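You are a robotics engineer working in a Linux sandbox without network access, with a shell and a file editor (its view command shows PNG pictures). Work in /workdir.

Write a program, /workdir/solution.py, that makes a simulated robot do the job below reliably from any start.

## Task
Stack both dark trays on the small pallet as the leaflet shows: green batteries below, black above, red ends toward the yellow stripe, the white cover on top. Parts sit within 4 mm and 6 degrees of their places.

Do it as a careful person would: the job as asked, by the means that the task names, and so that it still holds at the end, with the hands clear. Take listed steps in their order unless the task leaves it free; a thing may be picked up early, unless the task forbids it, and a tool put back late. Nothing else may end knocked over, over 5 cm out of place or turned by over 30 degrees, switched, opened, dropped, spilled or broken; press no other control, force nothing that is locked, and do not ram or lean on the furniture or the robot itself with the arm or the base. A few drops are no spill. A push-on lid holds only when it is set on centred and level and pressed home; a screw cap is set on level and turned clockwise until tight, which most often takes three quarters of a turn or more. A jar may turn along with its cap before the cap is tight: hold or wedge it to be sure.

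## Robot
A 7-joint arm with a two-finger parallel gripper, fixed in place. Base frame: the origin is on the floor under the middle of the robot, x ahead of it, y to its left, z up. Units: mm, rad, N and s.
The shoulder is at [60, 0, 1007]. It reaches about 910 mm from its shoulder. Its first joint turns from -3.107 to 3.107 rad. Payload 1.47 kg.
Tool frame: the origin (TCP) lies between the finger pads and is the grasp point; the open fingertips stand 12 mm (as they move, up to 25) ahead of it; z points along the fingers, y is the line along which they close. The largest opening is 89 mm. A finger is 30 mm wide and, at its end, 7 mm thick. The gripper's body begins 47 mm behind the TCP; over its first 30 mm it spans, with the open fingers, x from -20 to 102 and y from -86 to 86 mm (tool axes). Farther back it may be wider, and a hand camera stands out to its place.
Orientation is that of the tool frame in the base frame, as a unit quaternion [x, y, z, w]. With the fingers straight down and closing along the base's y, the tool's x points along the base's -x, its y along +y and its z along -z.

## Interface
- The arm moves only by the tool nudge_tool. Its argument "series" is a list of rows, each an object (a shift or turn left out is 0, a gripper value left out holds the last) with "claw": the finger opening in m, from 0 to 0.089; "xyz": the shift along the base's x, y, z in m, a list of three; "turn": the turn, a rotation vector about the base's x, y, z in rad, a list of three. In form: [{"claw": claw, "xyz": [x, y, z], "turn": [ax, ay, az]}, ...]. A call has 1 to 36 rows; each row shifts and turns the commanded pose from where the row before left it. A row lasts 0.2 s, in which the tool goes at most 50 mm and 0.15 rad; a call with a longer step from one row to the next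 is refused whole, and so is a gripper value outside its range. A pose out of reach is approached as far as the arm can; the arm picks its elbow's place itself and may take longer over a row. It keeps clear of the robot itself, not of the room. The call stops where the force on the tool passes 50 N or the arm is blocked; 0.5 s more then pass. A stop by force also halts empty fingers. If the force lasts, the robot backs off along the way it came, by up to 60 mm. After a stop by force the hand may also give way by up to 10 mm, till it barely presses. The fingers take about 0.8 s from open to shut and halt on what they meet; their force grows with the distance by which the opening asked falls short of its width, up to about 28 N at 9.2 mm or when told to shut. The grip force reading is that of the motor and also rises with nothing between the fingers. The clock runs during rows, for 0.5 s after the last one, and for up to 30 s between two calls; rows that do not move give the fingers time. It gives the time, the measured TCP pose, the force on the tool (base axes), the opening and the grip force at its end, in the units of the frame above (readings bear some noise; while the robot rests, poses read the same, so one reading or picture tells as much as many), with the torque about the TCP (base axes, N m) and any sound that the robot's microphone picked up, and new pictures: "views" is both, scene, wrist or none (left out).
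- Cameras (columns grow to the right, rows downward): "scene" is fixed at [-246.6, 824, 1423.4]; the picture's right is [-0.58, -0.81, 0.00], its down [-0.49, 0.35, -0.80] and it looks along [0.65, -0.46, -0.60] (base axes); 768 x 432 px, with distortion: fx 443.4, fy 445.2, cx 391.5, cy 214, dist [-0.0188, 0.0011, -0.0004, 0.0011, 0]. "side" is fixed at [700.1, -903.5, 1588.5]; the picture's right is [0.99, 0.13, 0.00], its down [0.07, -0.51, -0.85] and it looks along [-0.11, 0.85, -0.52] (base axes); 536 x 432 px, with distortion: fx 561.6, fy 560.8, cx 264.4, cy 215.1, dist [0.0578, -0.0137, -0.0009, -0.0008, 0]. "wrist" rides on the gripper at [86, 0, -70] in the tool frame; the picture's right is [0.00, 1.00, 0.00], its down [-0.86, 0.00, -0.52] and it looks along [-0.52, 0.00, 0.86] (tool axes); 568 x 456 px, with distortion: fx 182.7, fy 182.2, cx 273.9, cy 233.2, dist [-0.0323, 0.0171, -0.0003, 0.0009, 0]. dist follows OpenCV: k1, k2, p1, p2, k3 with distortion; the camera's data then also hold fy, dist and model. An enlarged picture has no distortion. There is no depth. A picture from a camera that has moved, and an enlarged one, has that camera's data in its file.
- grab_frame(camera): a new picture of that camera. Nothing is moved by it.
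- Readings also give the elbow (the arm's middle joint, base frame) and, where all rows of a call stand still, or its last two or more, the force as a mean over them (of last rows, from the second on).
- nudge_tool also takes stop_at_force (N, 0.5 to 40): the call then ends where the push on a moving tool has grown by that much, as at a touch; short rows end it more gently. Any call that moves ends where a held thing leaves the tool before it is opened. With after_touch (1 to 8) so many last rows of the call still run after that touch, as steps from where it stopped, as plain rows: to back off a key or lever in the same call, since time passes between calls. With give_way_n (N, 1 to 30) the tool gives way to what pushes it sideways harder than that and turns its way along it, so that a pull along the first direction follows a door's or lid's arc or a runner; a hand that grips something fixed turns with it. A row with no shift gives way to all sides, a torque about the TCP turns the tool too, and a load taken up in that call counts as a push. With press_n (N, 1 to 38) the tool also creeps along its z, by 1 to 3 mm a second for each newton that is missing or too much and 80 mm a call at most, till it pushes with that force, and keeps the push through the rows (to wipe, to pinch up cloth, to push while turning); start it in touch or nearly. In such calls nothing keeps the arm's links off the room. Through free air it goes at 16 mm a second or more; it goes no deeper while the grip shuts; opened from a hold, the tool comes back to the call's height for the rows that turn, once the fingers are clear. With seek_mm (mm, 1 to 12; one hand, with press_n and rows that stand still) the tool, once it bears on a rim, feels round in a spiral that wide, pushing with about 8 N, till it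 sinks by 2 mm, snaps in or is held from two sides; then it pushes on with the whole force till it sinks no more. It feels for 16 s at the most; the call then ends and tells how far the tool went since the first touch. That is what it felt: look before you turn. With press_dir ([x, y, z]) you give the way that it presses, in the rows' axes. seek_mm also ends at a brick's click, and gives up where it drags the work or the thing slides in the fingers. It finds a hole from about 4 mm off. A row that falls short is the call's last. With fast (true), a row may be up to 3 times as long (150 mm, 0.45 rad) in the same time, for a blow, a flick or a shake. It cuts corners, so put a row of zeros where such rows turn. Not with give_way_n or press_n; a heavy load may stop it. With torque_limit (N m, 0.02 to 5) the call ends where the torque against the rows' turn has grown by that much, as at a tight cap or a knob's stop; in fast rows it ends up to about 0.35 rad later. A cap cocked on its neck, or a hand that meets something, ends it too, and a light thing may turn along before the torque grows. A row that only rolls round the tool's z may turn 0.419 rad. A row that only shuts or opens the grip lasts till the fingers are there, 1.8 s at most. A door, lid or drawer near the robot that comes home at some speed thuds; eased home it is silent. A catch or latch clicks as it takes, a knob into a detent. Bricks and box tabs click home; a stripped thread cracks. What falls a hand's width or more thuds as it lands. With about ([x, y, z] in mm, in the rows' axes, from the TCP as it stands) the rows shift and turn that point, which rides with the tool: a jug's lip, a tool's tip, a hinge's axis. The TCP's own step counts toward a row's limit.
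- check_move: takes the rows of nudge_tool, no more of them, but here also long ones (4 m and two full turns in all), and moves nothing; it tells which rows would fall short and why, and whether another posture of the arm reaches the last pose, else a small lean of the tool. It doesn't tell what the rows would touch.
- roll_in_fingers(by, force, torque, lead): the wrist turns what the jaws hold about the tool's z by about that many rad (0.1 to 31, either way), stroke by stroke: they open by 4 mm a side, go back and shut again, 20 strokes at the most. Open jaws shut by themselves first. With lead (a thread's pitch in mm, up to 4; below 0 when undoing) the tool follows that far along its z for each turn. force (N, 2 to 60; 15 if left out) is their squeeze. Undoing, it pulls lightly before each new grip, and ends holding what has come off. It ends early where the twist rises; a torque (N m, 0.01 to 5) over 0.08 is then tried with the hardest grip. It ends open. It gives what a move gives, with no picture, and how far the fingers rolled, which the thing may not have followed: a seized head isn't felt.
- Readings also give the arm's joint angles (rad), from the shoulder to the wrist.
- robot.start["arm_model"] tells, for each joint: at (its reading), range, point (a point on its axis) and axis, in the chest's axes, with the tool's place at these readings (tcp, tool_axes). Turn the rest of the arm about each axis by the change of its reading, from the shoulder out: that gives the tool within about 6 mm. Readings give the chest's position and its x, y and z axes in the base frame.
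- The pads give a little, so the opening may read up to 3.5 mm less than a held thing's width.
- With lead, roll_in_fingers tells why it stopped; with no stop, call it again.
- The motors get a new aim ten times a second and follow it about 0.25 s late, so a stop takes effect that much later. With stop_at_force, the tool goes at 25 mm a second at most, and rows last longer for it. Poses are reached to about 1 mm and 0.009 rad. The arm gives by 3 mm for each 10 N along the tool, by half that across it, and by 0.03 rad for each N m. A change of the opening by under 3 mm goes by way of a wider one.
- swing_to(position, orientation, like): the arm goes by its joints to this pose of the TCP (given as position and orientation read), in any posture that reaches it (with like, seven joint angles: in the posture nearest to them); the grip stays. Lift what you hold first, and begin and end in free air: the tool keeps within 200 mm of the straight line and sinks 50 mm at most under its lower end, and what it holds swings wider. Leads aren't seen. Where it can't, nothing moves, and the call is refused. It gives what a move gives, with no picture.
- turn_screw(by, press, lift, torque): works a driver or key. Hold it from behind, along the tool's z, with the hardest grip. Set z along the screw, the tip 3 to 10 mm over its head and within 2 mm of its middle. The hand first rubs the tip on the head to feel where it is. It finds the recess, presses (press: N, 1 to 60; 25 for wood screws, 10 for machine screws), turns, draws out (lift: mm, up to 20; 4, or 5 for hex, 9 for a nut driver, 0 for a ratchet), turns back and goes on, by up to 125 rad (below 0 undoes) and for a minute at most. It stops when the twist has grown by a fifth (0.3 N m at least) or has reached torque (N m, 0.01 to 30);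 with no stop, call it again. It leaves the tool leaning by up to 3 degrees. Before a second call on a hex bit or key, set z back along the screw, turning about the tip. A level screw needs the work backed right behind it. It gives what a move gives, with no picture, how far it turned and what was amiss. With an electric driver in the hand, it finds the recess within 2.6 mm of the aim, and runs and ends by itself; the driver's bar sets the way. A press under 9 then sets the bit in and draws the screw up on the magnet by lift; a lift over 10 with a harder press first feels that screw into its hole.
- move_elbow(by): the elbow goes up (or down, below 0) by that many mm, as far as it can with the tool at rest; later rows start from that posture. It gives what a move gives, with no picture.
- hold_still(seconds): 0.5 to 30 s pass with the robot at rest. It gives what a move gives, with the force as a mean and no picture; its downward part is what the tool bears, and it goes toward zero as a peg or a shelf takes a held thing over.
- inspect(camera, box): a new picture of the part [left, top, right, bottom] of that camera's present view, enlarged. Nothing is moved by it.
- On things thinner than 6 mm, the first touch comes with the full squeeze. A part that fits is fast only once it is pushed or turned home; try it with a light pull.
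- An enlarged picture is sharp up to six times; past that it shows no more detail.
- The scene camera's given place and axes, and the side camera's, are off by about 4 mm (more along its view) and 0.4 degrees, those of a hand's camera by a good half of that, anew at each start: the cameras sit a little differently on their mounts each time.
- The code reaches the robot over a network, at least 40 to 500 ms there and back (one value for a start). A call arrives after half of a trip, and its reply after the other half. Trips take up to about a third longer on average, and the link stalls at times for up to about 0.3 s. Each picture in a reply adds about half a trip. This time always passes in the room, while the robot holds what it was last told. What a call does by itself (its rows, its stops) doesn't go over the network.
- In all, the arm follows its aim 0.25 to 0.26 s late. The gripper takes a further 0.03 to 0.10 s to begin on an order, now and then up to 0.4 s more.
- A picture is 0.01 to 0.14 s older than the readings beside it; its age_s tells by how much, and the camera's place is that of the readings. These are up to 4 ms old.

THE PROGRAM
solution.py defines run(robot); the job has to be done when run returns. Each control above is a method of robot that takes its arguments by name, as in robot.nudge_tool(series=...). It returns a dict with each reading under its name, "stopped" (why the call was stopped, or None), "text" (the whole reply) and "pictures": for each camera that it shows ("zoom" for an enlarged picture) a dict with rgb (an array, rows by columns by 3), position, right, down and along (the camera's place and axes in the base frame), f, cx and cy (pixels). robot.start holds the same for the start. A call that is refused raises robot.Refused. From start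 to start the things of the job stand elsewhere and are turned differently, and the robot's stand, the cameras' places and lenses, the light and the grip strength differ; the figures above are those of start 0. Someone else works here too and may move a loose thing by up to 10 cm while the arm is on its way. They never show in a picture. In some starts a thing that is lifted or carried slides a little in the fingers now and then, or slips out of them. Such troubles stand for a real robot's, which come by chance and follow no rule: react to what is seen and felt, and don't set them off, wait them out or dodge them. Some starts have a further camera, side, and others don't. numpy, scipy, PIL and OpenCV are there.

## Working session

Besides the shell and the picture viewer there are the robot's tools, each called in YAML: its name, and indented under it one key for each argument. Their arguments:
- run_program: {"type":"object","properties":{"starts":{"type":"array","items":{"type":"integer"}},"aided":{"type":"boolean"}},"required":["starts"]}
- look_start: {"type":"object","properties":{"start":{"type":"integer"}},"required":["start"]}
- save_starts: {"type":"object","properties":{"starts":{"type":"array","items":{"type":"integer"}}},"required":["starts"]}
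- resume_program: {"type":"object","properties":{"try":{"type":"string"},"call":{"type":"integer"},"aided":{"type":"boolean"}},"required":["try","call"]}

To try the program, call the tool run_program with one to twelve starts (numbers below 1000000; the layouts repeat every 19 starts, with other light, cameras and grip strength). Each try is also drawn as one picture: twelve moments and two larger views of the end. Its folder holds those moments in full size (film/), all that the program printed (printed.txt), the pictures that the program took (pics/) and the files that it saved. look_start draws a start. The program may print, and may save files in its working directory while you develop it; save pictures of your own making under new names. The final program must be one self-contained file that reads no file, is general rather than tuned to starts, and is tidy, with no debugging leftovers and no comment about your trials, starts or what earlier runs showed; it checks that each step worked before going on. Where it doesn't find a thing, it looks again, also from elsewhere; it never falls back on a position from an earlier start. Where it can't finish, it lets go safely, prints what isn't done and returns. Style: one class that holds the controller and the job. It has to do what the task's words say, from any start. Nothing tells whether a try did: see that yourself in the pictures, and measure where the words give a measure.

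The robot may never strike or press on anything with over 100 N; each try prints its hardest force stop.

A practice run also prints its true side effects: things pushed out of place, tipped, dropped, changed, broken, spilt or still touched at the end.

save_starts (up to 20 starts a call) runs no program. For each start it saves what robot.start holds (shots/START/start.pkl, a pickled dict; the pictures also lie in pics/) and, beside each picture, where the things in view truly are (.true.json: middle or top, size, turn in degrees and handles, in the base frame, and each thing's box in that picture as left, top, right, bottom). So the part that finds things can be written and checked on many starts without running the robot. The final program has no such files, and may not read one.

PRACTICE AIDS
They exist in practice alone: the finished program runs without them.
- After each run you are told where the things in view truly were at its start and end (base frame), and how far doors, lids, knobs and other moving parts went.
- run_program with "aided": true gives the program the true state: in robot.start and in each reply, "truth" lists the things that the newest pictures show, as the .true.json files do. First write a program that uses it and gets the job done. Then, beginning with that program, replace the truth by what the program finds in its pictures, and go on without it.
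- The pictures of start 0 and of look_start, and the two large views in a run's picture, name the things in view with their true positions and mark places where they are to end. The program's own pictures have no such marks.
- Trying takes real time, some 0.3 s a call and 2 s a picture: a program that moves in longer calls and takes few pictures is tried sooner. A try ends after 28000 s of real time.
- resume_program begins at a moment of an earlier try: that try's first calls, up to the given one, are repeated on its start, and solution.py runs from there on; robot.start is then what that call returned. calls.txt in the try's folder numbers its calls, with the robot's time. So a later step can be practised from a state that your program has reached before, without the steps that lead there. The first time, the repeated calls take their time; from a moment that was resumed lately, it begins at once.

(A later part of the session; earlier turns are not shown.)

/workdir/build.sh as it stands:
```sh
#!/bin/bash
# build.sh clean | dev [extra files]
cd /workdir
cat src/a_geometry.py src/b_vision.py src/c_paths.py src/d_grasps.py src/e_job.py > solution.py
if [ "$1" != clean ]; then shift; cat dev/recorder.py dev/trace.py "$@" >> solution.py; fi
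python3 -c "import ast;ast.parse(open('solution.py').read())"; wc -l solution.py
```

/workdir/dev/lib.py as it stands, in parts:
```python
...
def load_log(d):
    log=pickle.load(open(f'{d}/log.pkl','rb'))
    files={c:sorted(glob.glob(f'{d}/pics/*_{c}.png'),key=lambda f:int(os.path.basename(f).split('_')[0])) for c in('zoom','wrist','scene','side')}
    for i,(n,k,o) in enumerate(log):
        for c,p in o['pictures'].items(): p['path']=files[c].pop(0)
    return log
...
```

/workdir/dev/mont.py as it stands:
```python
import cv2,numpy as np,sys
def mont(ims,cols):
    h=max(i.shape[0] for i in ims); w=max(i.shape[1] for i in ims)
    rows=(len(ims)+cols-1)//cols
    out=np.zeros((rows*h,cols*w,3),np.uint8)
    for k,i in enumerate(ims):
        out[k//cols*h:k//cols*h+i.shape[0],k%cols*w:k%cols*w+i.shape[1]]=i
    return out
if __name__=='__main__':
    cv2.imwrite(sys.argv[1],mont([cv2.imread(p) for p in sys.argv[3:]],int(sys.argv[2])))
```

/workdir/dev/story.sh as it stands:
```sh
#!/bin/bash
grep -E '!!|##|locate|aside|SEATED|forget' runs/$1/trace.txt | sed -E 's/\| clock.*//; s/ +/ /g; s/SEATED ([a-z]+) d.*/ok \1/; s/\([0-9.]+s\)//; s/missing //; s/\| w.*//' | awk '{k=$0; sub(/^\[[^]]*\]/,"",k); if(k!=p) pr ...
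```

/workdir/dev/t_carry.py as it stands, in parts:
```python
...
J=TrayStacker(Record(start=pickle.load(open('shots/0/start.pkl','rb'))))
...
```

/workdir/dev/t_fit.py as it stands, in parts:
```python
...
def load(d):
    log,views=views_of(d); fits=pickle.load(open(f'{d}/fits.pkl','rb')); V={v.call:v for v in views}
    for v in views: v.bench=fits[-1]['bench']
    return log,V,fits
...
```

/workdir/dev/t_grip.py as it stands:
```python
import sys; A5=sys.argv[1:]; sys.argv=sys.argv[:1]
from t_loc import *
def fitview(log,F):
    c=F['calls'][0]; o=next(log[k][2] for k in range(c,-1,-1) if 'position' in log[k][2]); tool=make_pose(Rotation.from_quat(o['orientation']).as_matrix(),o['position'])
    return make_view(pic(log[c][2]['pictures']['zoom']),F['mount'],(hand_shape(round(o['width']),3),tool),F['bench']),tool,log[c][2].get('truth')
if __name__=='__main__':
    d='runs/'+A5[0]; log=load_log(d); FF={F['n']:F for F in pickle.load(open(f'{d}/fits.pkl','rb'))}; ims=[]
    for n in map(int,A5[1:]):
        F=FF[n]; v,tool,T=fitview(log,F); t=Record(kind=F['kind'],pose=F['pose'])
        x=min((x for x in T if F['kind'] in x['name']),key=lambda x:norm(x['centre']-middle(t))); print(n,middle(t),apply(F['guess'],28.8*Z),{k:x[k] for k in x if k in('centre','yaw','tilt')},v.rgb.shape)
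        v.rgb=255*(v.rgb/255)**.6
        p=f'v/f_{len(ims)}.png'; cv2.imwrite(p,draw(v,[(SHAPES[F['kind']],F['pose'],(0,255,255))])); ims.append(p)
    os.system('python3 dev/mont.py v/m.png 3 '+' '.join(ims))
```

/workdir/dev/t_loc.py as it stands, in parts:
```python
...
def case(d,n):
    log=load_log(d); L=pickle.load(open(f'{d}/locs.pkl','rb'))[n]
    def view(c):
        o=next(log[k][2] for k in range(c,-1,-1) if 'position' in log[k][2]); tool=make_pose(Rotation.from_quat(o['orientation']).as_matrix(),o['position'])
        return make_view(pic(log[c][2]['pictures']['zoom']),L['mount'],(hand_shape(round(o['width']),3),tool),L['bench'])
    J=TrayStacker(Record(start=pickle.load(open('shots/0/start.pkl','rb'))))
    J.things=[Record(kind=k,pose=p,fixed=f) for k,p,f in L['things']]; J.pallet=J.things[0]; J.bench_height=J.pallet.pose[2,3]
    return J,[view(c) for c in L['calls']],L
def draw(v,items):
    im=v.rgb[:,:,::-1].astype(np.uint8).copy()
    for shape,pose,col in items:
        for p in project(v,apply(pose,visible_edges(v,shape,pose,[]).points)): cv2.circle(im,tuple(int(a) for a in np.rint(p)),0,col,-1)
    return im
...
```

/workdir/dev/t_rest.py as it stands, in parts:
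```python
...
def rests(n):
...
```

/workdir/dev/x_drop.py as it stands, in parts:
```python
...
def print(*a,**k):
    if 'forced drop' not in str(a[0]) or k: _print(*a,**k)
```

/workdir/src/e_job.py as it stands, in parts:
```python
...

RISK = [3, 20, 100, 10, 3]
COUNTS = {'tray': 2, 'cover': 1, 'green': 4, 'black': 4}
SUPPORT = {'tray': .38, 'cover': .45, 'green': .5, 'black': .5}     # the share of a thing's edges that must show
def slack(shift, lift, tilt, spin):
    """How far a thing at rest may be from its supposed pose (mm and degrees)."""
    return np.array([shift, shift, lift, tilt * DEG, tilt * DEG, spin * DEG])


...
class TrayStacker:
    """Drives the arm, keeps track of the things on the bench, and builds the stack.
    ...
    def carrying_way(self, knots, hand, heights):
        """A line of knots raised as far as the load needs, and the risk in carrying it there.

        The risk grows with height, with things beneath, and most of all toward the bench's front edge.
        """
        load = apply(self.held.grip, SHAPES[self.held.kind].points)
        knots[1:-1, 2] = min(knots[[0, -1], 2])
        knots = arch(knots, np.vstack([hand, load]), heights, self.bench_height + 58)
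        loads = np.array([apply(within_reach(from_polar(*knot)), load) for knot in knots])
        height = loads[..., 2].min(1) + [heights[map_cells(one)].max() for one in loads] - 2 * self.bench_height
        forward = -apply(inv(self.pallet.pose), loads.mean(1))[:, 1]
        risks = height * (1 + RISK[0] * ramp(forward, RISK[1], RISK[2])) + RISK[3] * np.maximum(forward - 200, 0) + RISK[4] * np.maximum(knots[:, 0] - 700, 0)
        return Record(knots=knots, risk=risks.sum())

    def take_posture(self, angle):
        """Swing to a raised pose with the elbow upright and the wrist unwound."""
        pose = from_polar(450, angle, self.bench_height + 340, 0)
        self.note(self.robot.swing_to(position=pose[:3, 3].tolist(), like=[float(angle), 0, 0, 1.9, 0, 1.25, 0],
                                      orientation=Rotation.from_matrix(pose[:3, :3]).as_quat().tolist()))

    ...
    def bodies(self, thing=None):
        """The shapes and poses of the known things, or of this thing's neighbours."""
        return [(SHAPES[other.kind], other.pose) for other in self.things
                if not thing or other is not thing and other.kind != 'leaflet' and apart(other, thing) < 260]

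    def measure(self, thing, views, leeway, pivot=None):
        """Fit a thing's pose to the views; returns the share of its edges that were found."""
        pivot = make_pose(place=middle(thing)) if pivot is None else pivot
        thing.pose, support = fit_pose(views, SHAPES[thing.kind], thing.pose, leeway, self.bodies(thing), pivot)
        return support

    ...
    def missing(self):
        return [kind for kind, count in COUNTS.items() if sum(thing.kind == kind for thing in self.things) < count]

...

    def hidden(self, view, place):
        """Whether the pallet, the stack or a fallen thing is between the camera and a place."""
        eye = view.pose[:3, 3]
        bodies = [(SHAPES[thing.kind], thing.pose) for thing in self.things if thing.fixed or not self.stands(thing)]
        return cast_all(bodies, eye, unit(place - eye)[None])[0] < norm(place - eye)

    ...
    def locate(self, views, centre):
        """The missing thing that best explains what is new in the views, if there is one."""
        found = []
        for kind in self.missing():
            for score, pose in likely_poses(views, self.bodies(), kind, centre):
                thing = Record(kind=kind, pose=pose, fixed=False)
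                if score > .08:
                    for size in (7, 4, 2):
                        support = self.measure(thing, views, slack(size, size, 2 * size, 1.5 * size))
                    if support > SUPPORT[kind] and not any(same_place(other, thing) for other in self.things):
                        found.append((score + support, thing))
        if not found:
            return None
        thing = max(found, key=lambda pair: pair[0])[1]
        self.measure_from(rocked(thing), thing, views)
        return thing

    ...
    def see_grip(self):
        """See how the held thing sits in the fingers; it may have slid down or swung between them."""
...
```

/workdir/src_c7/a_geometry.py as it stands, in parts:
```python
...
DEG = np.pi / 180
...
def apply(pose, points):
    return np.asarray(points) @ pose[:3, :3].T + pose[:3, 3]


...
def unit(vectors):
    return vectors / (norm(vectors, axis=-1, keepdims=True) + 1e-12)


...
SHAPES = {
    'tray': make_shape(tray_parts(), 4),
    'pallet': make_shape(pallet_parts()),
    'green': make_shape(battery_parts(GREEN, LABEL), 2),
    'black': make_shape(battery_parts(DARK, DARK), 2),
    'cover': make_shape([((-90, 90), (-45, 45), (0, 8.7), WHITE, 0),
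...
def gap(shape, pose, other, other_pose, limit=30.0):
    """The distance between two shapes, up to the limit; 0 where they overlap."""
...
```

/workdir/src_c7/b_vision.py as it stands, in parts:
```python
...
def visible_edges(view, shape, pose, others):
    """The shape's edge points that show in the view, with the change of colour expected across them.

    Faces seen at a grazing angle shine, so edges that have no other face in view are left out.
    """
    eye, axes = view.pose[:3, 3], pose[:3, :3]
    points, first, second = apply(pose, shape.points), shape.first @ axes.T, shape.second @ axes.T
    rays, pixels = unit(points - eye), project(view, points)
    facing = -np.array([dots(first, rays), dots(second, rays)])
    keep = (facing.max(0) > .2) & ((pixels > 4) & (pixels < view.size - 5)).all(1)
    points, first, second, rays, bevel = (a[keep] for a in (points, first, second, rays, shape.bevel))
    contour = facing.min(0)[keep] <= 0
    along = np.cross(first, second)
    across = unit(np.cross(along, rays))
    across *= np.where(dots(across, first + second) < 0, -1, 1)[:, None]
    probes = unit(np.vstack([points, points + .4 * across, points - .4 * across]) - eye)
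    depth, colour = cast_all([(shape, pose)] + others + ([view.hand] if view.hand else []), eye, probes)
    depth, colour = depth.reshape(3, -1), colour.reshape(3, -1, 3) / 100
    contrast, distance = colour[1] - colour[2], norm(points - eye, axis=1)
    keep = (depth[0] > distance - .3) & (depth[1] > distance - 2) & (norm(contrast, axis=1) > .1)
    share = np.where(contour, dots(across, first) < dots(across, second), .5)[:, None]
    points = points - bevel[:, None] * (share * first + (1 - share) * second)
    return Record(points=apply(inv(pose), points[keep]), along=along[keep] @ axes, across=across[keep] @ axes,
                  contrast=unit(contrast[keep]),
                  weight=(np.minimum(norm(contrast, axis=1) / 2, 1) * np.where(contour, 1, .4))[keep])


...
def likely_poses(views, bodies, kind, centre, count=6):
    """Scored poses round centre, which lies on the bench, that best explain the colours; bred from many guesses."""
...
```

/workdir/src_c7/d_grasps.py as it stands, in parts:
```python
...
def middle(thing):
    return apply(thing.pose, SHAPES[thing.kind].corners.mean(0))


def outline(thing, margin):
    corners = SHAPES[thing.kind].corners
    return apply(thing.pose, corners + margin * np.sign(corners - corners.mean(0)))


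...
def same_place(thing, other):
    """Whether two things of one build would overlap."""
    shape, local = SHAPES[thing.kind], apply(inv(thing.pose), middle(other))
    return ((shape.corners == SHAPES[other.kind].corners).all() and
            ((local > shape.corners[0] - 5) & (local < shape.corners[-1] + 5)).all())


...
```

View /workdir/v/m.png

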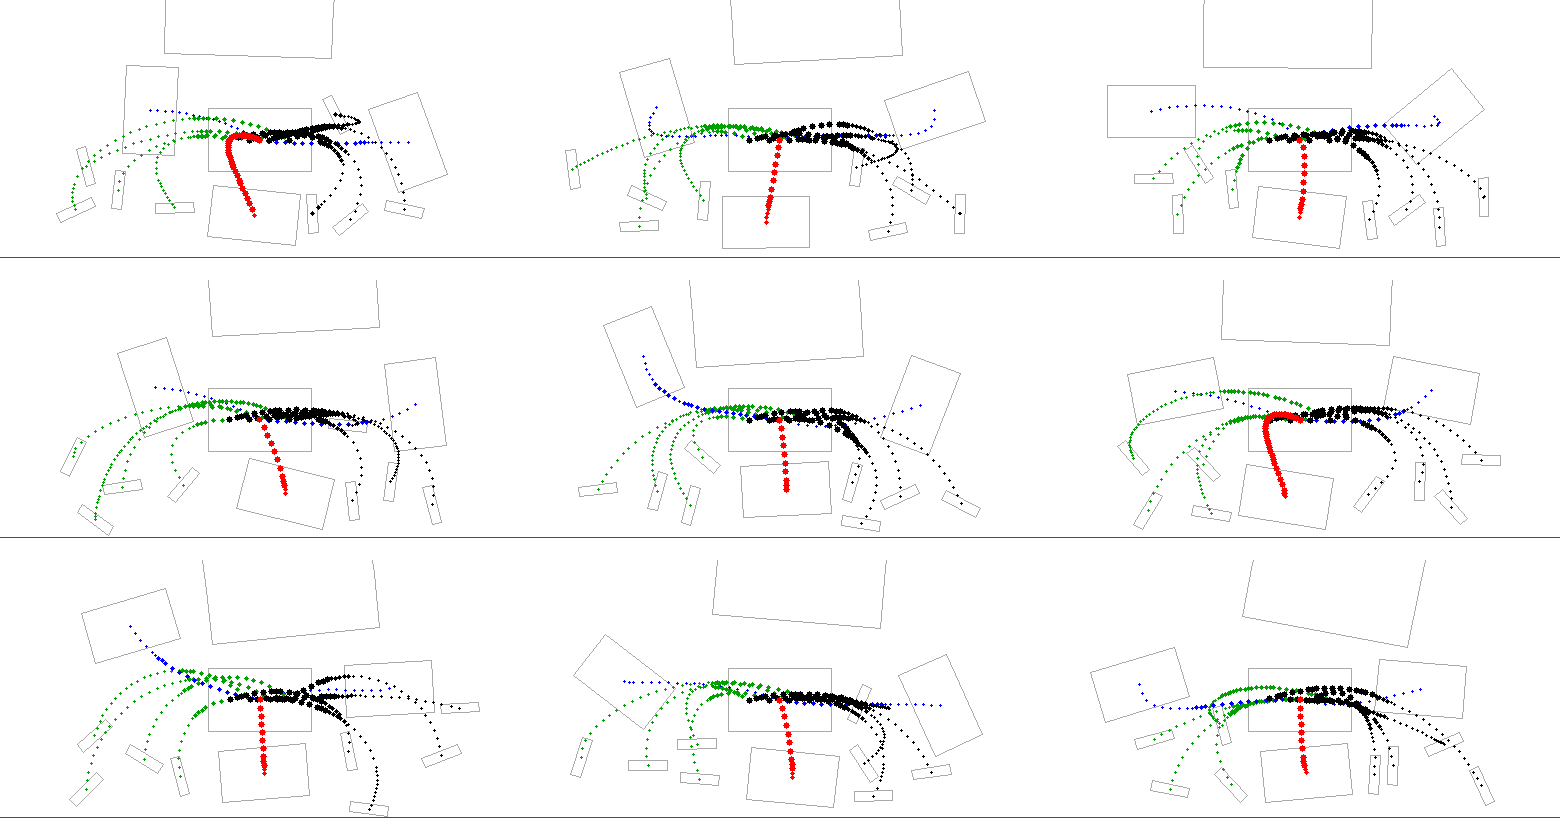

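```bash
cd /workdir && export OMP_NUM_THREADS=1 && time N=2 python3 dev/t_carry.py new tray,green,black,cover && cat > dev/t_carry3.py <<'E'
import numpy as np,sys,pickle
C=pickle.load(open('/workdir/dev/carries.pkl','rb'))
O=np.load(f'/workdir/v/carry_{sys.argv[1]}.npy'); K=np.array([C[int(k)]['kind'] for k in O[:,0]])
for kinds,bad in ((('green','black'),O[:,4]>0),(('tray',),O[:,5]<.5),(('cover',),O[:,5]<.5)):
    m=np.isin(K,kinds)&bad; print(kinds,m.sum())
    if kinds[0]=='green': print(O[m][:,1:4].round().astype(int).tolist())
    else: print(np.c_[O[m][:,1:4],np.degrees(np.arccos(O[m][:,5].clip(-1,1))),O[m][:,6:8]].round().astype(int).tolist()[:60])
E
python3 dev/t_carry3.py new
```

```text
tray: carry 4.95s off 0.000s toppled 0.095s on stack 2.325s
cover: carry 5.04s off 0.018s toppled 0.718s on stack 2.700s
green: carry 6.97s off 0.003s toppled 3.226s on stack 1.766s
black: carry 7.10s off 0.007s toppled 3.211s on stack 2.025s
('green', 'black') 9
[[-409, -256, 44], [262, -276, 66], [255, -271, 76], [203, -261, 74], [174, -250, 36], [174, -251, 56], [273, -268, 28], [-251, -195, 75], [-196, -194, 74]]
('tray',) 42
[[-122, -4, 146, 72, -117, -34], [132, -19, 145, 71, 124, -40], [132, -13, 146, 72, 130, -31], [132, 31, 145, 62, 124, 46], [123, 24, 146, 64, 119, 7], [122, 34, 145, 61, 117, 34], [117, 26, 145, 72, 116, 46], [221, -3, 143, 90, 228, 21], [195, 4, 146, 90, 193, 29], [172, 1, 146, 74, 150, 52], [174, 3, 146, 121, 180, 81], [146, 5, 147, 88, 153, 39], [148, -4, 145, 71, 146, 39], [120, -4, 145, 76, 127, 46], [114, 25, 145, 60, 124, 13], [-124, 13, 145, 61, -130, 46], [-122, 9, 146, 63, -122, -29], [162, -19, 145, 180, 264, 118], [157, -4, 146, 62, 143, 68], [134, -8, 145, 67, 116, -11], [124, 4, 146, 70, 128, -8], [127, -5, 145, 70, 123, -31], [-135, 12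, 145, 63, -120, 11], [-126, 11, 147, 72, -129, -2], [-116, 9, 145, 75, -121, -9], [-215, 69, 146, 66, -207, 55], [-126, 38, 144, 69, -118, 40], [-138, 39, 137, 78, -140, 47], [-112, 25, 145, 65, -119, 20], [-114, 30, 145, 65, -114, 24], [150, 49, 146, 70, 134, 67], [106, 35, 145, 61, 126, 44], [-127, -2, 145, 65, -119, -19], [165, 34, 146, 90, 164, 48], [134, 33, 139, 70, 121, 82], [105, 33, 143, 65, 114, 33], [119, 33, 139, 60, 117, 48], [122, 22, 145, 70, 118, 42], [109, 24, 148, 68, 118, 45], [124, 25, 146, 62, 122, 34], [119, 20, 147, 71, 114, 16], [-130, -7, 145, 62, -122, -15]]
('cover',) 160
[[-31, -145, 218, 65, -64, -113], [-41, -130, 218, 70, -49, -87], [-41, -130, 218, 65, -81, -97], [-46, -115, 218, 66, -37, -91], [-53, -100, 218, 71, -39, -90], [-46, -110, 218, 65, -50, -92], [-55, -92, 218, 180, -146, -248], [-58, -88, 218, 155, -128, -213], [-59, -83, 216, 87, -12, -92], [-57, -85, 218, 180, -15, -260], [-59, -75, 216, 180, -53, -220], [-60, -76, 216, 180, -77, -222], [-69, -66, 218, 170, -53, -242], [-66, -68, 218, 180, -37, -246], [10, -134, 212, 155, -48, -243], [15, -138, 210, 61, 49, -91], [8, -103, 218, 155, -30, -208], [8, -112, 218, 155, 9, -218], [5, -87, 218, 155, 38, -166], [5, -98, 218, 155, 31, -205], [-17, -128, 216, 174, -17, -171], [-21, -118, 218, 155, -59, -195], [-20, -111, 218, 155, -11, -227], [-17, -93, 218, 155, 37, -199], [-15, -87, 218, 155, -64, -218], [-13, -84, 218, 155, -53, -204], [-11, -75, 218, 155, -15, -197], [8, -124, 217, 155, 16, -198], [2, -102, 218, 180, -37, -176], [5, -113, 218, 170, 71, -198], [6, -86, 218, 155, 79, -219], [5, -93, 218, 178, 2, -177], [4, -79, 218, 155, 8, -196], [4, -141, 215, 67, 36, -104], [5, -109, 219, 155, -94, -195], [9, -119, 218, 68, 4, -89], [10, -92, 218, 155, -9, -211], [11, -95, 218,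 178, 8, -211], [12, -73, 218, 155, -23, -208], [-4, -137, 212, 71, 0, -127], [6, -112, 219, 155, 1, -192], [1, -111, 218, 155, -5, -183], [4, -92, 218, 155, 73, -214], [5, -85, 218, 155, 43, -156], [6, -76, 218, 155, 10, -200], [54, -135, 212, 155, 89, -215], [49, -116, 218, 155, -22, -195], [47, -99, 218, 155, 50, -239], [42, -93, 219, 155, 97, -180], [35, -76, 218, 178, -3, -229], [31, -61, 218, 155, 14, -199], [4, -123, 218, 155, -85, -227], [4, -107, 218, 71, -57, -87], [7, -98, 219, 68, 7, -82], [3, -91, 218, 83, 31, -88], [8, -95, 218, 84, 58, -74], [5, -79, 219, 180, 21, -220], [9, -84, 219, 180, 84, -232], [7, -66, 211, 155, -42, -227], [6, -65, 210, 180, 21, -243]]WARNING: Nan, Inf or huge value in QACC at DOF 9. The simulation is unstable. Time = 0.4560.


real	5m28.261s
user	10m45.546s
sys	0m1.274s
```

```bash
cd /workdir && export OMP_NUM_THREADS=1 && python3 - <<'E'
s=open('src/e_job.py').read()
s=s.replace("RISK = [3, 20, 100, 10, 3]\n","")
old=s[s.index("        risks = height * (1 + RISK[0]"):s.index("    def take_posture")]
new='''        stretch = np.maximum(knots[:, 0] - 700, 0)
        return Record(knots=knots, risk=(height + 3 * stretch) @ np.maximum(forward / 25, 1))

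'''
s=s.replace(old,new)
s=s.replace("The risk grows with height, with things beneath, and most of all toward the bench's front edge.","The risk grows with height, things beneath and the arm's stretch, and most toward the bench's front edge.")
open('src/e_job.py','w').write(s)
E
N=2 python3 dev/t_carry.py new2 green,black; python3 dev/t_carry3.py new2 | head -2
cat > dev/t_fp.py <<'E'
import sys; AF=sys.argv[1:]; sys.argv=sys.argv[:1]
from t_loc import *
ims=[]
for a in AF:
    d,n=a.split(':'); J,views,L=case('runs/'+d,int(n)); best=None
    for kind in J.missing():
        for score,pose in likely_poses(views,J.bodies(),kind,L['centre']):
            t=Record(kind=kind,pose=pose,fixed=False)
            if score>.04:
                for size in (7,4,2): sup=J.measure(t,views,slack(size,size,2*size,1.5*size))
                leaf=[o for o in J.things if o.kind=='leaflet'][0]
                print(a,kind,round(score,2),round(sup,2),middle(t).round(),'in leaflet frame',apply(inv(leaf.pose),middle(t)).round(),'low',outline(t,0)[:,2].min().round()); best=best or t
    for v in views[::2]:
        p=f'v/f_{len(ims)}.png'; cv2.imwrite(p,draw(v,[(SHAPES[best.kind],best.pose,(0,255,255))] if best else [])); ims.append(p)
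os.system('python3 dev/mont.py v/m.png 3 '+' '.join(ims))
E
python3 dev/t_fp.py 018_start116:7 018_start116:9
```

```text
green: carry 7.00s off 0.003s toppled 3.229s on stack 1.786s
black: carry 7.05s off 0.008s toppled 3.224s on stack 2.053s
('green', 'black') 10
[[-409, -256, 44], [262, -276, 66], [255, -271, 76], [203, -261, 74], [174, -250, 36], [174, -251, 56], [273, -268, 28], [8, 11, 177], [-251, -195, 75], [-196, -194, 74]]
018_start116:7 black 0.08 0.45 [793. 495. 827.] in leaflet frame [ 43. -18.  88.] low 790.0
018_start116:7 black 0.08 0.58 [818. 487. 843.] in leaflet frame [ 64. -11. 110.] low 793.0
018_start116:7 black 0.08 0.52 [794. 464. 848.] in leaflet frame [ 70. -43.  99.] low 792.0
018_start116:7 black 0.07 0.57 [796. 468. 843.] in leaflet frame [ 67. -37.  97.] low 792.0
018_start116:7 black 0.07 0.41 [802. 477. 844.] in leaflet frame [ 64. -28. 102.] low 795.0
018_start116:7 black 0.07 0.43 [812. 471. 850.] in leaflet frame [ 74. -27. 110.] low 794.0
018_start116:9 black 0.08 0.5 [792. 489. 833.] in leaflet frame [ 48. -25.  91.] low 786.0
018_start116:9 black 0.07 0.49 [790. 472. 856.] in leaflet frame [ 60. -45. 107.] low 803.0
018_start116:9 black 0.07 0.45 [791. 472. 854.] in leaflet frame [ 60. -43. 105.] low 800.0
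018_start116:9 black 0.07 0.28 [787. 464. 841.] in leaflet frame [ 65. -45.  91.] low 788.0
018_start116:9 black 0.07 0.4 [788. 498. 816.] in leaflet frame [ 38. -15.  77.] low 777.0
018_start116:9 black 0.07 0.44 [778. 465. 855.] in leaflet frame [ 60. -57. 100.] low 801.0
```

View /workdir/v/m.png

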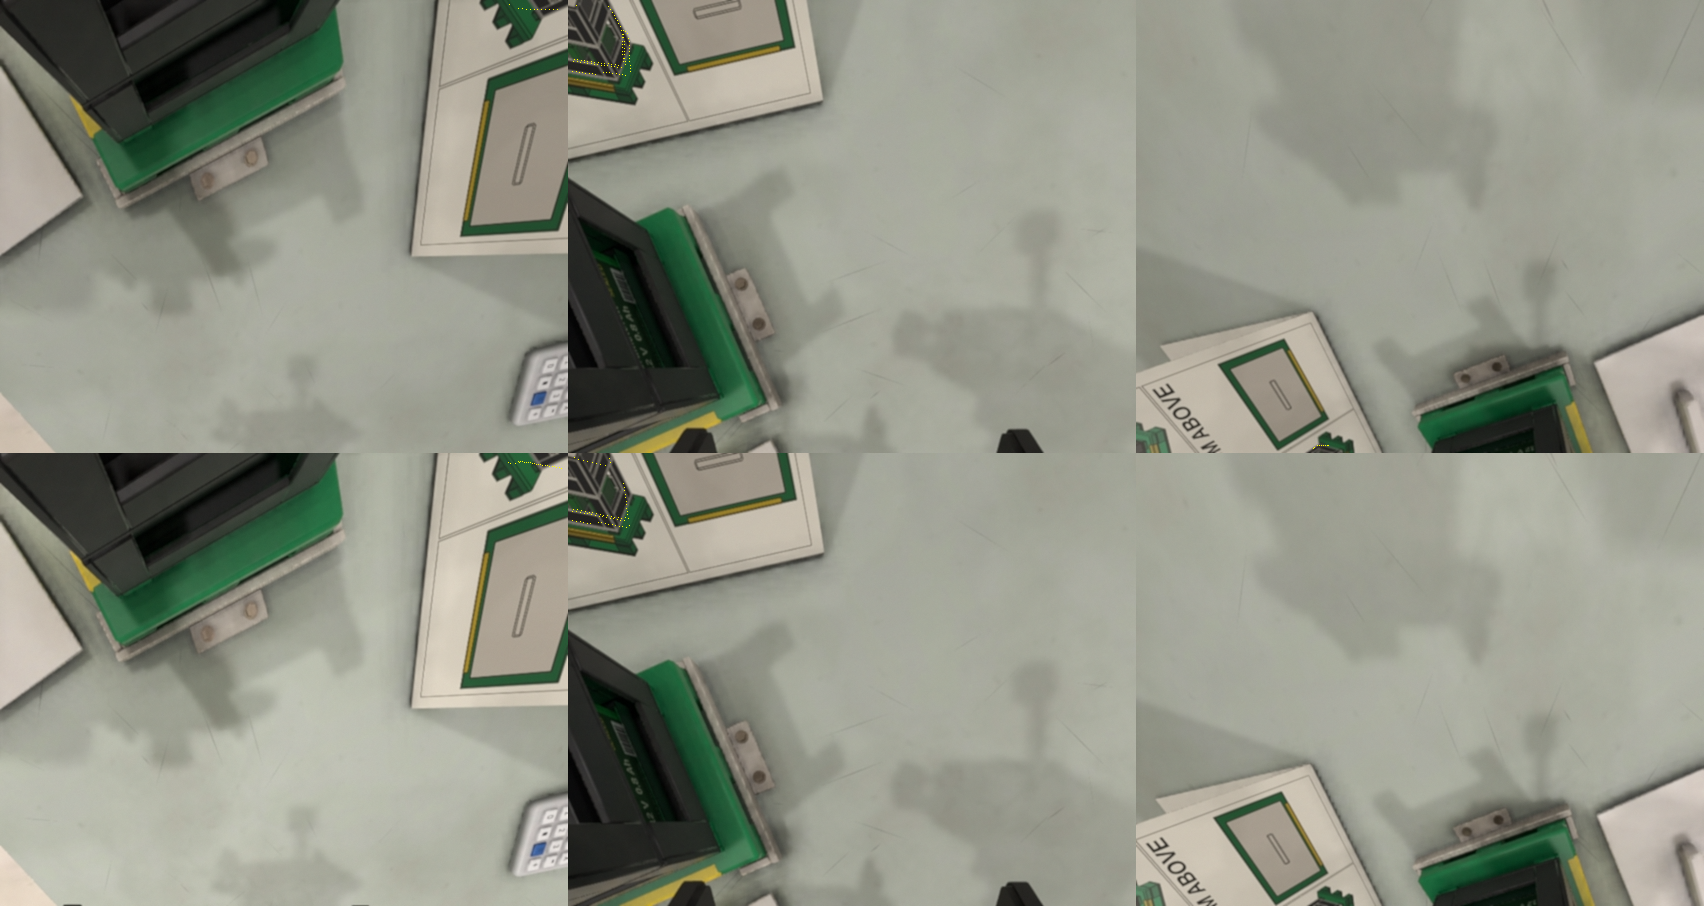

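```bash
cd /workdir && export OMP_NUM_THREADS=1 && python3 - <<'E'
s=open('src/e_job.py').read()
s=s.replace('''    def hidden(self, view, place):''','''    def rests(self, thing):
        """Whether a thing touches the bench or something that can bear it, as a drawing on the leaflet does not."""
        return (outline(thing, 0)[:, 2].min() < self.bench_height + 8 or
                any(gap(SHAPES[thing.kind], thing.pose, *body, 8) < 8 for body in self.bodies(thing)))

    def hidden(self, view, place):''')
s=s.replace('''                    if support > SUPPORT[kind] and not any(same_place(other, thing) for other in self.things):
                        found.append((score + support, thing))''','''                    known = any(same_place(other, thing) for other in self.things)
                    if support > SUPPORT[kind] and not known and self.rests(thing):
                        found.append((score + support, thing))''')
open('src/e_job.py','w').write(s)
E
./build.sh dev; awk 'length>120' src/*.py; for s in 111 115 118 119; do echo == $s; dev/story.sh 018_start$s; done; grep -c "creep touch" runs/018*/trace.txt
```

```text
1664 solution.py
== 111
[55 110s] ok tray
[84 163s] ok green
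[195 378s] ok tray
[225 439s] ok black
[315 605s] !! pick it is no longer where it was seen 
[317 608s] forget cover [310. 309. 740.1]
[333 639s] locate [310. 309. 740.3] ['cover'] -> ('cover', '[261.7 391.3 740.3] yaw -46.5 up [ 0.2 -0.2 100. ]') 
[364 729s] ok cover
== 115
[50 120s] ok tray
[76 173s] ok green
[185 414s] ok tray
[215 477s] ok black
[303 670s] !! pick it is no longer where it was seen 
[305 674s] forget cover [394. 133.2 740.4]
[323 711s] locate [394. 133.2 740.5] ['cover'] -> ('cover', '[369.3 179.9 740.4] yaw -32.5 up [ 0.4 -0.2 100. ]') 
[349 797s] ok cover
== 118
[52 108s] ok tray
[79 157s] ok green
[188 360s] ok tray
[217 414s] ok black
[283 534s] !! follow it slipped out of the fingers 
[285 537s] forget black [774.8 -58.2 817. ]
[301 570s] locate [771.8 -59. 740. ] ['black'] -> ('black', '[ 824.2 -151.6 752.6] yaw -89.7 up [100. 0.4 -1.5]') 
[309 606s] aside 1 ('drag', array([-100., 80., 0.]))
[319 640s] forget black [724.2 -71.6 752.6]
[335 672s] locate [753. -71.5 740. ] ['black'] -> ('black', '[729.6 -76. 752.7] yaw -86.9 up [99.8 5.5 -1.9]') 
[343 702s] aside 1 [333.7 410.5 788. ] yaw 30.0 up [86.6 50. 0. ]
[370 760s] ## set aside black d [ 0.9 0.1 -0.6] r [-0.2 -0.1 0.9]
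[395 811s] !! check it is not where it was put 
[397 814s] forget black [669.4 279.8 866.1]
[413 843s] locate [670.1 279.8 740. ] ['black'] -> ('black', '[663.3 276.1 872.4] yaw 45.3 up [12.3 9.2 98.8]') 
[439 915s] ok black
[465 960s] ok cover
== 119
[52 105s] ok tray
[77 152s] ok green
[91 177s] !! follow it slipped out of the fingers 
[93 180s] forget green [308.5 473.2 829.8]
[109 210s] locate [308.5 473. 740.3] ['green'] -> ('green', '[229.8 506.6 753.3] yaw 40.7 up [ 65.2 -75.7 -2.2]') 
[117 245s] aside 1 [ 78.1 437. 788.3] yaw -120.0 up [50. 86.6 0. ]
[145 315s] ## set aside green d [ 0.4 0.6 -0.7] r [0. 0. 0.3]
[153 331s] aside 1 [282.5 621.9 740.3] yaw -150.0 up [ 0. 0. 100.]
[182 382s] ## set aside green d [ 0. -0.6 -0.6] r [-0. 0.1 -0.4]
[207 427s] ok green
[286 578s] ok tray
[312 628s] ok black
[382 762s] !! follow it slipped out of the fingers 
[384 765s] forget black [576.4 279.9 923. ]
[400 793s] locate [576.2 279.9 740.3] ['black'] -> ('black', '[608.2 253. 739.8] yaw 12.8 up [ -0.7 -0.7 100. ]') 
[426 863s] ok black
[456 916s] ok cover
runs/018_start110/trace.txt:11
runs/018_start111/trace.txt:11
runs/018_start112/trace.txt:11
runs/018_start113/trace.txt:11
runs/018_start114/trace.txt:11
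runs/018_start115/trace.txt:11
runs/018_start116/trace.txt:9
runs/018_start117/trace.txt:11
runs/018_start118/trace.txt:13
runs/018_start119/trace.txt:13
runs/018_start120/trace.txt:11
runs/018_start121/trace.txt:11
```

```bash
cd /workdir && awk -F'[][ ]' '$2>=370 && $2<=397' runs/018_start118/trace.txt | cut -c1-230; export OMP_NUM_THREADS=1; cat > dev/t_f.py <<'E'
import sys; A7=sys.argv[1:]; sys.argv=sys.argv[:1]
from t_grip import *
ims=[]
for a in A7:
    d,n=a.split(':'); d='runs/'+d; log=load_log(d); F={F['n']:F for F in pickle.load(open(f'{d}/fits.pkl','rb'))}[int(n)]
    for c in F['calls'][:2]:
        v,tool,T=fitview(log,dict(F,calls=[c])); v.rgb=255*(v.rgb/255)**.6
        p=f'v/f_{len(ims)}.png'; cv2.imwrite(p,draw(v,[(SHAPES[F['kind']],F['pose'],(0,255,255))])); ims.append(p)
os.system('python3 dev/mont.py v/m.png 3 '+' '.join(ims))
E
```

```text
[370 760s] measure#171 black sup 0.95 [334.3 409.9 787.4] yaw -126.0 up [85.8 51.4 -0.7] d [ 0.2 -1.  -1.8] r [-0.3  0.3  1.1] 
[370 760s] measure#172 black sup 0.95 [334.4 410.  787.4] yaw -109.2 up [85.8 51.4 -0.2] d [ 0.7 -0.5 -0.6] r [-0.2  0.1  0.9] 
[370 760s] ## set aside black d [ 0.9  0.1 -0.6] r [-0.2 -0.1  0.9]
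[370 760s] plan black [334.4 410.  787.4] cost 9.8 w 25.0 open 39.0 tip [-9.9  0.  52.2] z [ 70.7   0.  -70.7] twists -22 21 (0.6s)
[374 771s] measure#173 black sup 0.86 [333.9 409.2 787.6] yaw -108.7 up [85.4 52.1 -0.2] d [-0.5 -0.8  0.2] r [-0.  -0.   0.5] 
[375 773s] settled d [-0.5  0.3  0.5] r [-0.2  0.1  0.2]
[377 777s] shut 25.2 28.4 F [0.3, -0.9, -0.1]
[381 788s] measure#174 black sup 0.70 [670.6 281.5 877.1] yaw 44.7 up [ 5.3  5.5 99.7] d [0.1 0.6 6.2] r [-0.2 -4.2  0.3] Fz -2.9 w 25.2
[381 788s] measure#175 black sup 0.56 [668.8 279.7 885.7] yaw 44.9 up [  0.3   0.2 100. ] d [-2.5  0.6  3.6] r [-0.1 -0.   0.2] Fz -2.9 w 25.2
[381 788s] measure#176 black sup 0.82 [666.2 277.  889.6] yaw 44.9 up [ 5.3  5.2 99.7] d [-6.2  0.6 -0.3] r [-0.1 -4.1  0.2] Fz -2.9 w 25.2
[381 788s] measure#177 black sup 0.81 [671.7 282.4 877. ] yaw 44.9 up [  0.    0.4 100. ] d [1.5 0.8 6.3] r [-0.3 -0.   0.2] Fz -2.9 w 25.2
[381 788s] measure#178 black sup 0.82 [671.6 282.2 877.1] yaw 44.9 up [  0.4   0.8 100. ] d [1.3 0.9 6.2] r [-0.3 -0.3  0.2] Fz -2.9 w 25.2
[381 788s] measure#179 black sup 0.84 [671.6 282.7 876.6] yaw 44.7 up [  0.1   0.2 100. ] d [1.6 0.5 0.7] r [-0.1  0.   0.4] Fz -2.9 w 25.2
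[381 788s] measure#180 black sup 0.67 [672.1 283.2 876.5] yaw 44.6 up [ -1.3  -1.3 100. ] d [2.3 0.5 0.8] r [-0.1  1.2  0.4] Fz -2.9 w 25.2
[381 788s] measure#181 black sup 0.87 [671.2 282.  872.6] yaw 44.9 up [  0.1   0.3 100. ] d [ 0.8  0.7 -1.3] r [-0.2  0.   0.2] Fz -2.9 w 25.2
[381 788s] measure#182 black sup 0.79 [671.9 282.6 872.6] yaw 44.9 up [ -1.6  -1.3 100. ] d [ 1.8  0.8 -1.3] r [-0.2  1.3  0.2] Fz -2.9 w 25.2
[382 791s] settled d [-0.3 -0.4 -0. ] r [ 0.3 -0.2  0.3]
[383 795s] follow 15 touch d [ 0.2 -0.7  3.1] r [ 0.  -0.1 -0.2] F [0.7, 0.1, -1.6] stopped in row 15:
[388 801s] settled d [0.8 0.4 0.2] r [0.2 0.1 0.3]
[395 811s] measure#183 black sup 0.49 [669.4 279.8 866.1] yaw 47.7 up [  2.7  -0.3 100. ] d [-1.5 -3.   4.6] r [0.1 1.4 2.3] 
[395 811s] measure#184 black sup 0.42 [669.8 280.8 865.5] yaw 45.4 up [ -0.  -0. 100.] d [-0.6 -1.3  0.6] r [ 0.  -0.   0.3] 
[395 811s] !! check it is not where it was put | w 88.2 F [-0.9, -0.1, -0.5] | 
[397 814s] forget black [669.4 279.8 866.1]
[397 814s] straighten [0.33, 0.756, -0.005, 0.698, 0.002, 1.604, -0.464]
```

```bash
cd /workdir && export OMP_NUM_THREADS=1; python3 dev/t_f.py 018_start118:173 018_start118:176 018_start118:179 018_start118:181 018_start118:183
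```

```text
(no output)
```

View /workdir/v/m.png

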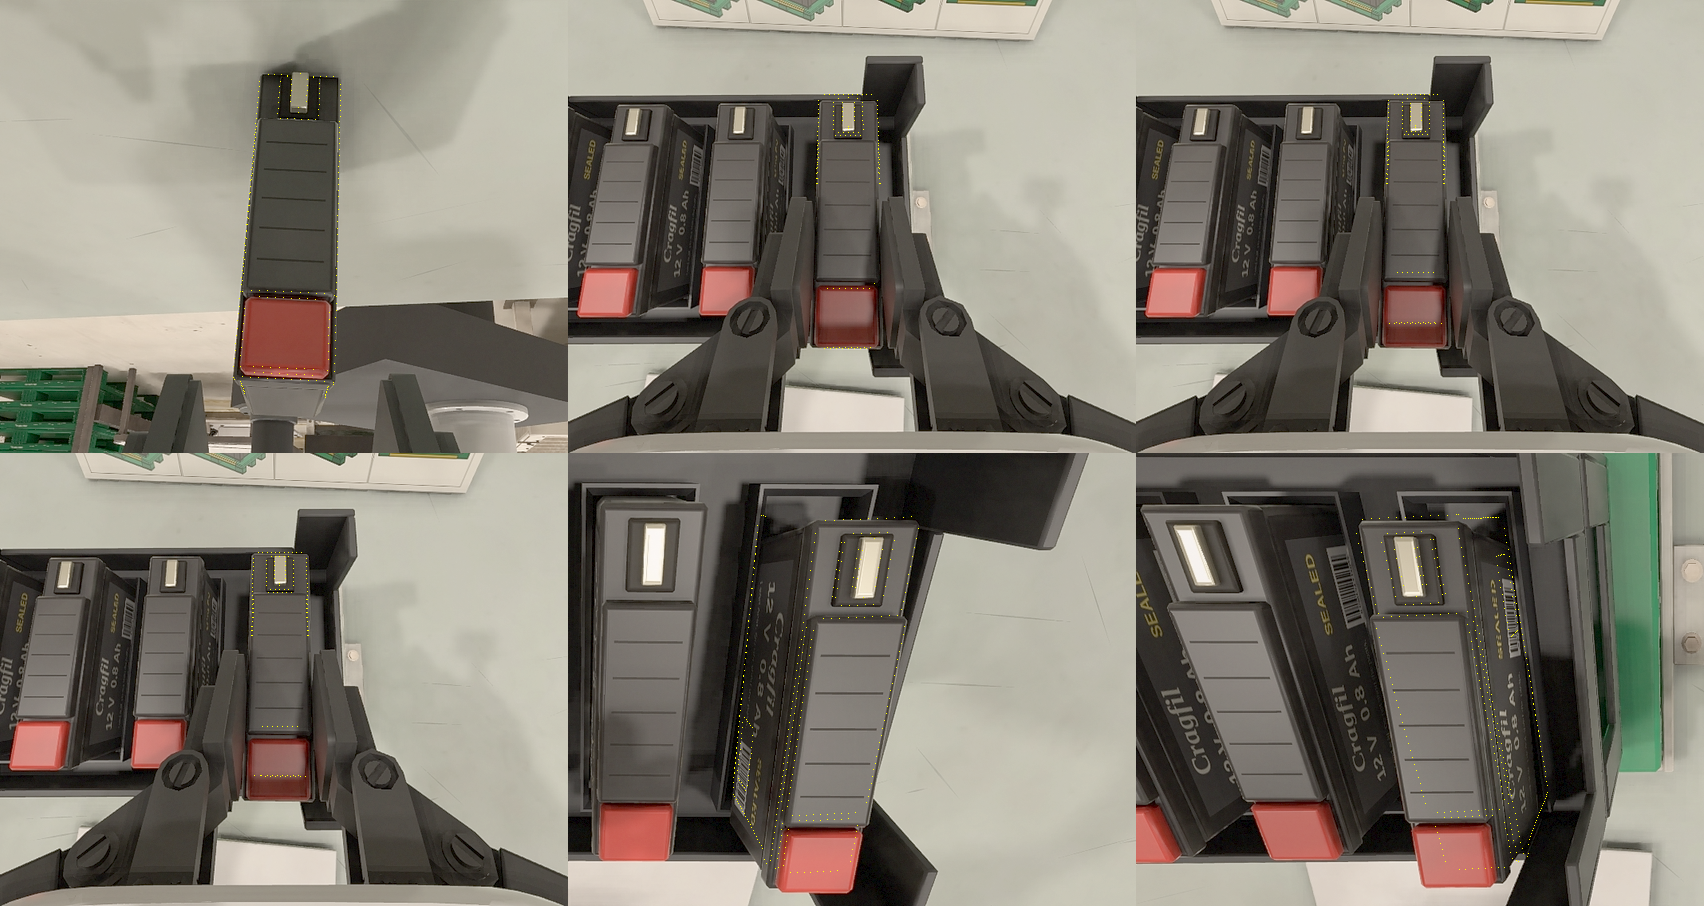

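```bash
cd /workdir && export OMP_NUM_THREADS=1; cat > dev/t_grip6.py <<'E'
import sys; A7=sys.argv[1:]; sys.argv=sys.argv[:1]
from t_grip import *
J=TrayStacker(Record(start=pickle.load(open('shots/0/start.pkl','rb'))))
ims=[]
for a in A7:
    d,n=a.split(':'); d='runs/'+d; log=load_log(d); F={F['n']:F for F in pickle.load(open(f'{d}/fits.pkl','rb'))}[int(n)]
    v,tool,T=fitview(log,F)
    t=Record(kind=F['kind'],pose=F['guess'],grip=inv(tool)@F['guess'],fixed=False); m0=middle(t)
    x=min((x['centre'] for x in T or [] if F['kind'] in x['name']),key=lambda x:norm(x-m0),default=m0)
    J.tool,J.held=tool,t; J.things=[Record(kind=k,pose=p,fixed=True) for k,p in F['others']]+[t]; J.look_at=lambda p: v
    def meas(thing,views,leeway,pivot=None):
        s=TrayStacker.measure(J,thing,views,leeway,pivot)
        print('   ',round(leeway[4]/DEG,1),round(s,3),(middle(thing)-x).round(1),round(np.arccos(min(thing.pose[2,2],1))/DEG,1))
        return s
    J.measure=meas
    print(a,'guess err',(m0-x).round(1),'lean',round(np.arccos(-tool[2,2])/DEG))
    J.see_grip()
    v.rgb=255*(v.rgb/255)**.6
    p=f'v/f_{len(ims)}.png'; cv2.imwrite(p,draw(v,[(SHAPES[F['kind']],t.pose,(0,255,255))])); ims.append(p)
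os.system('python3 dev/mont.py v/m.png 3 '+' '.join(ims))
E
cp src/b_vision.py v/b_vision.bak; python3 - <<'E'
s=open('src/b_vision.py').read()
s=s.replace("contrast=unit(contrast[keep]),","contrast=unit(contrast - .8 * contrast.mean(1, keepdims=True))[keep],")
open('src/b_vision.py','w').write(s)
E
python3 dev/t_grip6.py 018_start118:175 017_start35:172; python3 dev/t_all.py pick,grip,check 015 017 > v/both.txt; cat v/both.txt
```

```text
018_start118:175 guess err [0. 0. 0.] lean 45
    15.0 0.495 [-0.7 -1.6 -5.7] 1.1
    0.3 0.846 [-1.7 -2.6 -2.3] 0.2
    5.0 0.822 [-2.5 -3.3 -0. ] 4.3
    0.3 0.456 [ 0.5 -0.4 -9.3] 0.2
    5.0 0.485 [  0.9  -0.1 -10.2] 1.0
    0.3 0.723 [  1.6   0.7 -12.8] 0.2
    5.0 0.594 [  1.7   0.8 -12.9] 1.2
    0.3 0.835 [  1.    0.2 -16.8] 0.2
    5.0 0.662 [  2.1   1.2 -14.2] 2.7
017_start35:172 guess err [20.7  0.4 -2. ] lean 52
    15.0 0.577 [4.6 0.7 4.3] 9.0
    0.3 0.308 [20.2 -0.6 -6.8] 0.6
    5.0 0.305 [19.5 -0.5 -4.6] 3.2
    0.3 0.304 [20.7 -0.6 -7.1] 0.6
    5.0 0.297 [20.8 -0.7 -7.3] 0.7
    0.3 0.262 [ 20.8  -0.7 -11.2] 0.5
    5.0 0.277 [ 21.6  -0.8 -12.5] 1.7
    0.3 0.306 [ 20.8  -0.8 -15.9] 0.5
    5.0 0.234 [ 21.5  -0.8 -18.9] 1.4
015_start22 111 grip green [1.19, -2.89, 4.86, 0.88, 0.38, 0.0]
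015_start22 329 grip green [3.26, 0.3, -0.08, 0.96, 1.07, 90.0]
015_start22 439 grip green [1.81, -3.93, 3.48, 0.81, 5.78, 1.0]
015_start22 496 pick green [1.04, 0.68, 3.5, 0.78, 0.68, 90.0]
015_start30 229 pick black [1.62, 0.87, 4.08, 0.92, 1.54, 90.0]
015_start30 230 grip black [0.62, -0.49, 3.15, 0.92, 1.53, 86.0]
015_start34 96 pick green [0.75, -0.2, 3.33, 0.81, 0.99, 90.0]
015_start34 146 pick green [1.21, 0.34, 3.15, 0.8, 1.05, 90.0]
017_start20 138 grip green [4.73, 0.62, 0.22, 0.69, 19.82, 91.0]
017_start20 320 grip green [1.62, -1.41, -3.27, 0.96, 1.47, 4.0]
017_start21 130 grip green [1.83, -13.79, -5.49, 0.74, 0.2, 90.0]
017_start25 170 pick green [0.55, 0.97, 5.04, 0.88, 0.61, 90.0]
017_start25 345 grip black [0.85, 2.46, -3.77, 0.87, 1.83, 4.0]
017_start25 349 check black [2.43, 3.81, -7.7, 0.54, 3.83, 9.0]
017_start25 351 pick black [2.4, 3.98, -6.34, 0.69, 2.78, 9.0]
017_start25 357 check black [1.07, -6.09, -8.9, 0.43, 3.41, 9.0]
017_start28 64 grip green [0.76, -2.58, 4.69, 0.87, 0.83, 0.0]
017_start31 374 grip black [0.42, -2.43, -4.75, 0.92, 1.95, 5.0]
017_start35 172 grip black [4.63, 4.3, 8.05, 0.48, 20.69, 1.0]
('check', 'black') 85 rms [1.09, 0.86, 1.29] support [0.43, 0.74, 0.82]
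('check', 'cover') 19 rms [0.84, 0.27, 0.16] support [0.77, 0.81, 0.9]
('check', 'green') 129 rms [1.0, 0.36, 0.28] support [0.77, 0.79, 0.84]
('check', 'tray') 36 rms [0.92, 0.48, 0.16] support [0.75, 0.76, 0.84]
('grip', 'black') 87 rms [1.11, 0.79, 1.21] support [0.48, 0.84, 0.9]
('grip', 'cover') 19 rms [0.97, 0.62, 0.88] support [0.69, 0.71, 0.81]
('grip', 'green') 130 rms [1.08, 1.42, 1.05] support [0.69, 0.79, 0.96]
('grip', 'tray') 42 rms [0.96, 0.36, 0.43] support [0.61, 0.66, 0.78]
('pick', 'black') 106 rms [1.04, 0.52, 0.82] support [0.69, 0.87, 0.94]
('pick', 'cover') 19 rms [0.9, 0.3, 0.0] support [0.8, 0.85, 0.89]
('pick', 'green') 194 rms [0.97, 0.39, 0.98] support [0.7, 0.79, 0.94]
('pick', 'tray') 49 rms [0.92, 0.37, 0.1] support [0.53, 0.62, 0.79]Traceback (most recent call last):
  File "/workdir/dev/t_grip6.py", line 17, in <module>
    J.see_grip()
    ~~~~~~~~~~^^
  File "<string>", line 1428, in see_grip
RuntimeError: it sits in the fingers in no known way
```

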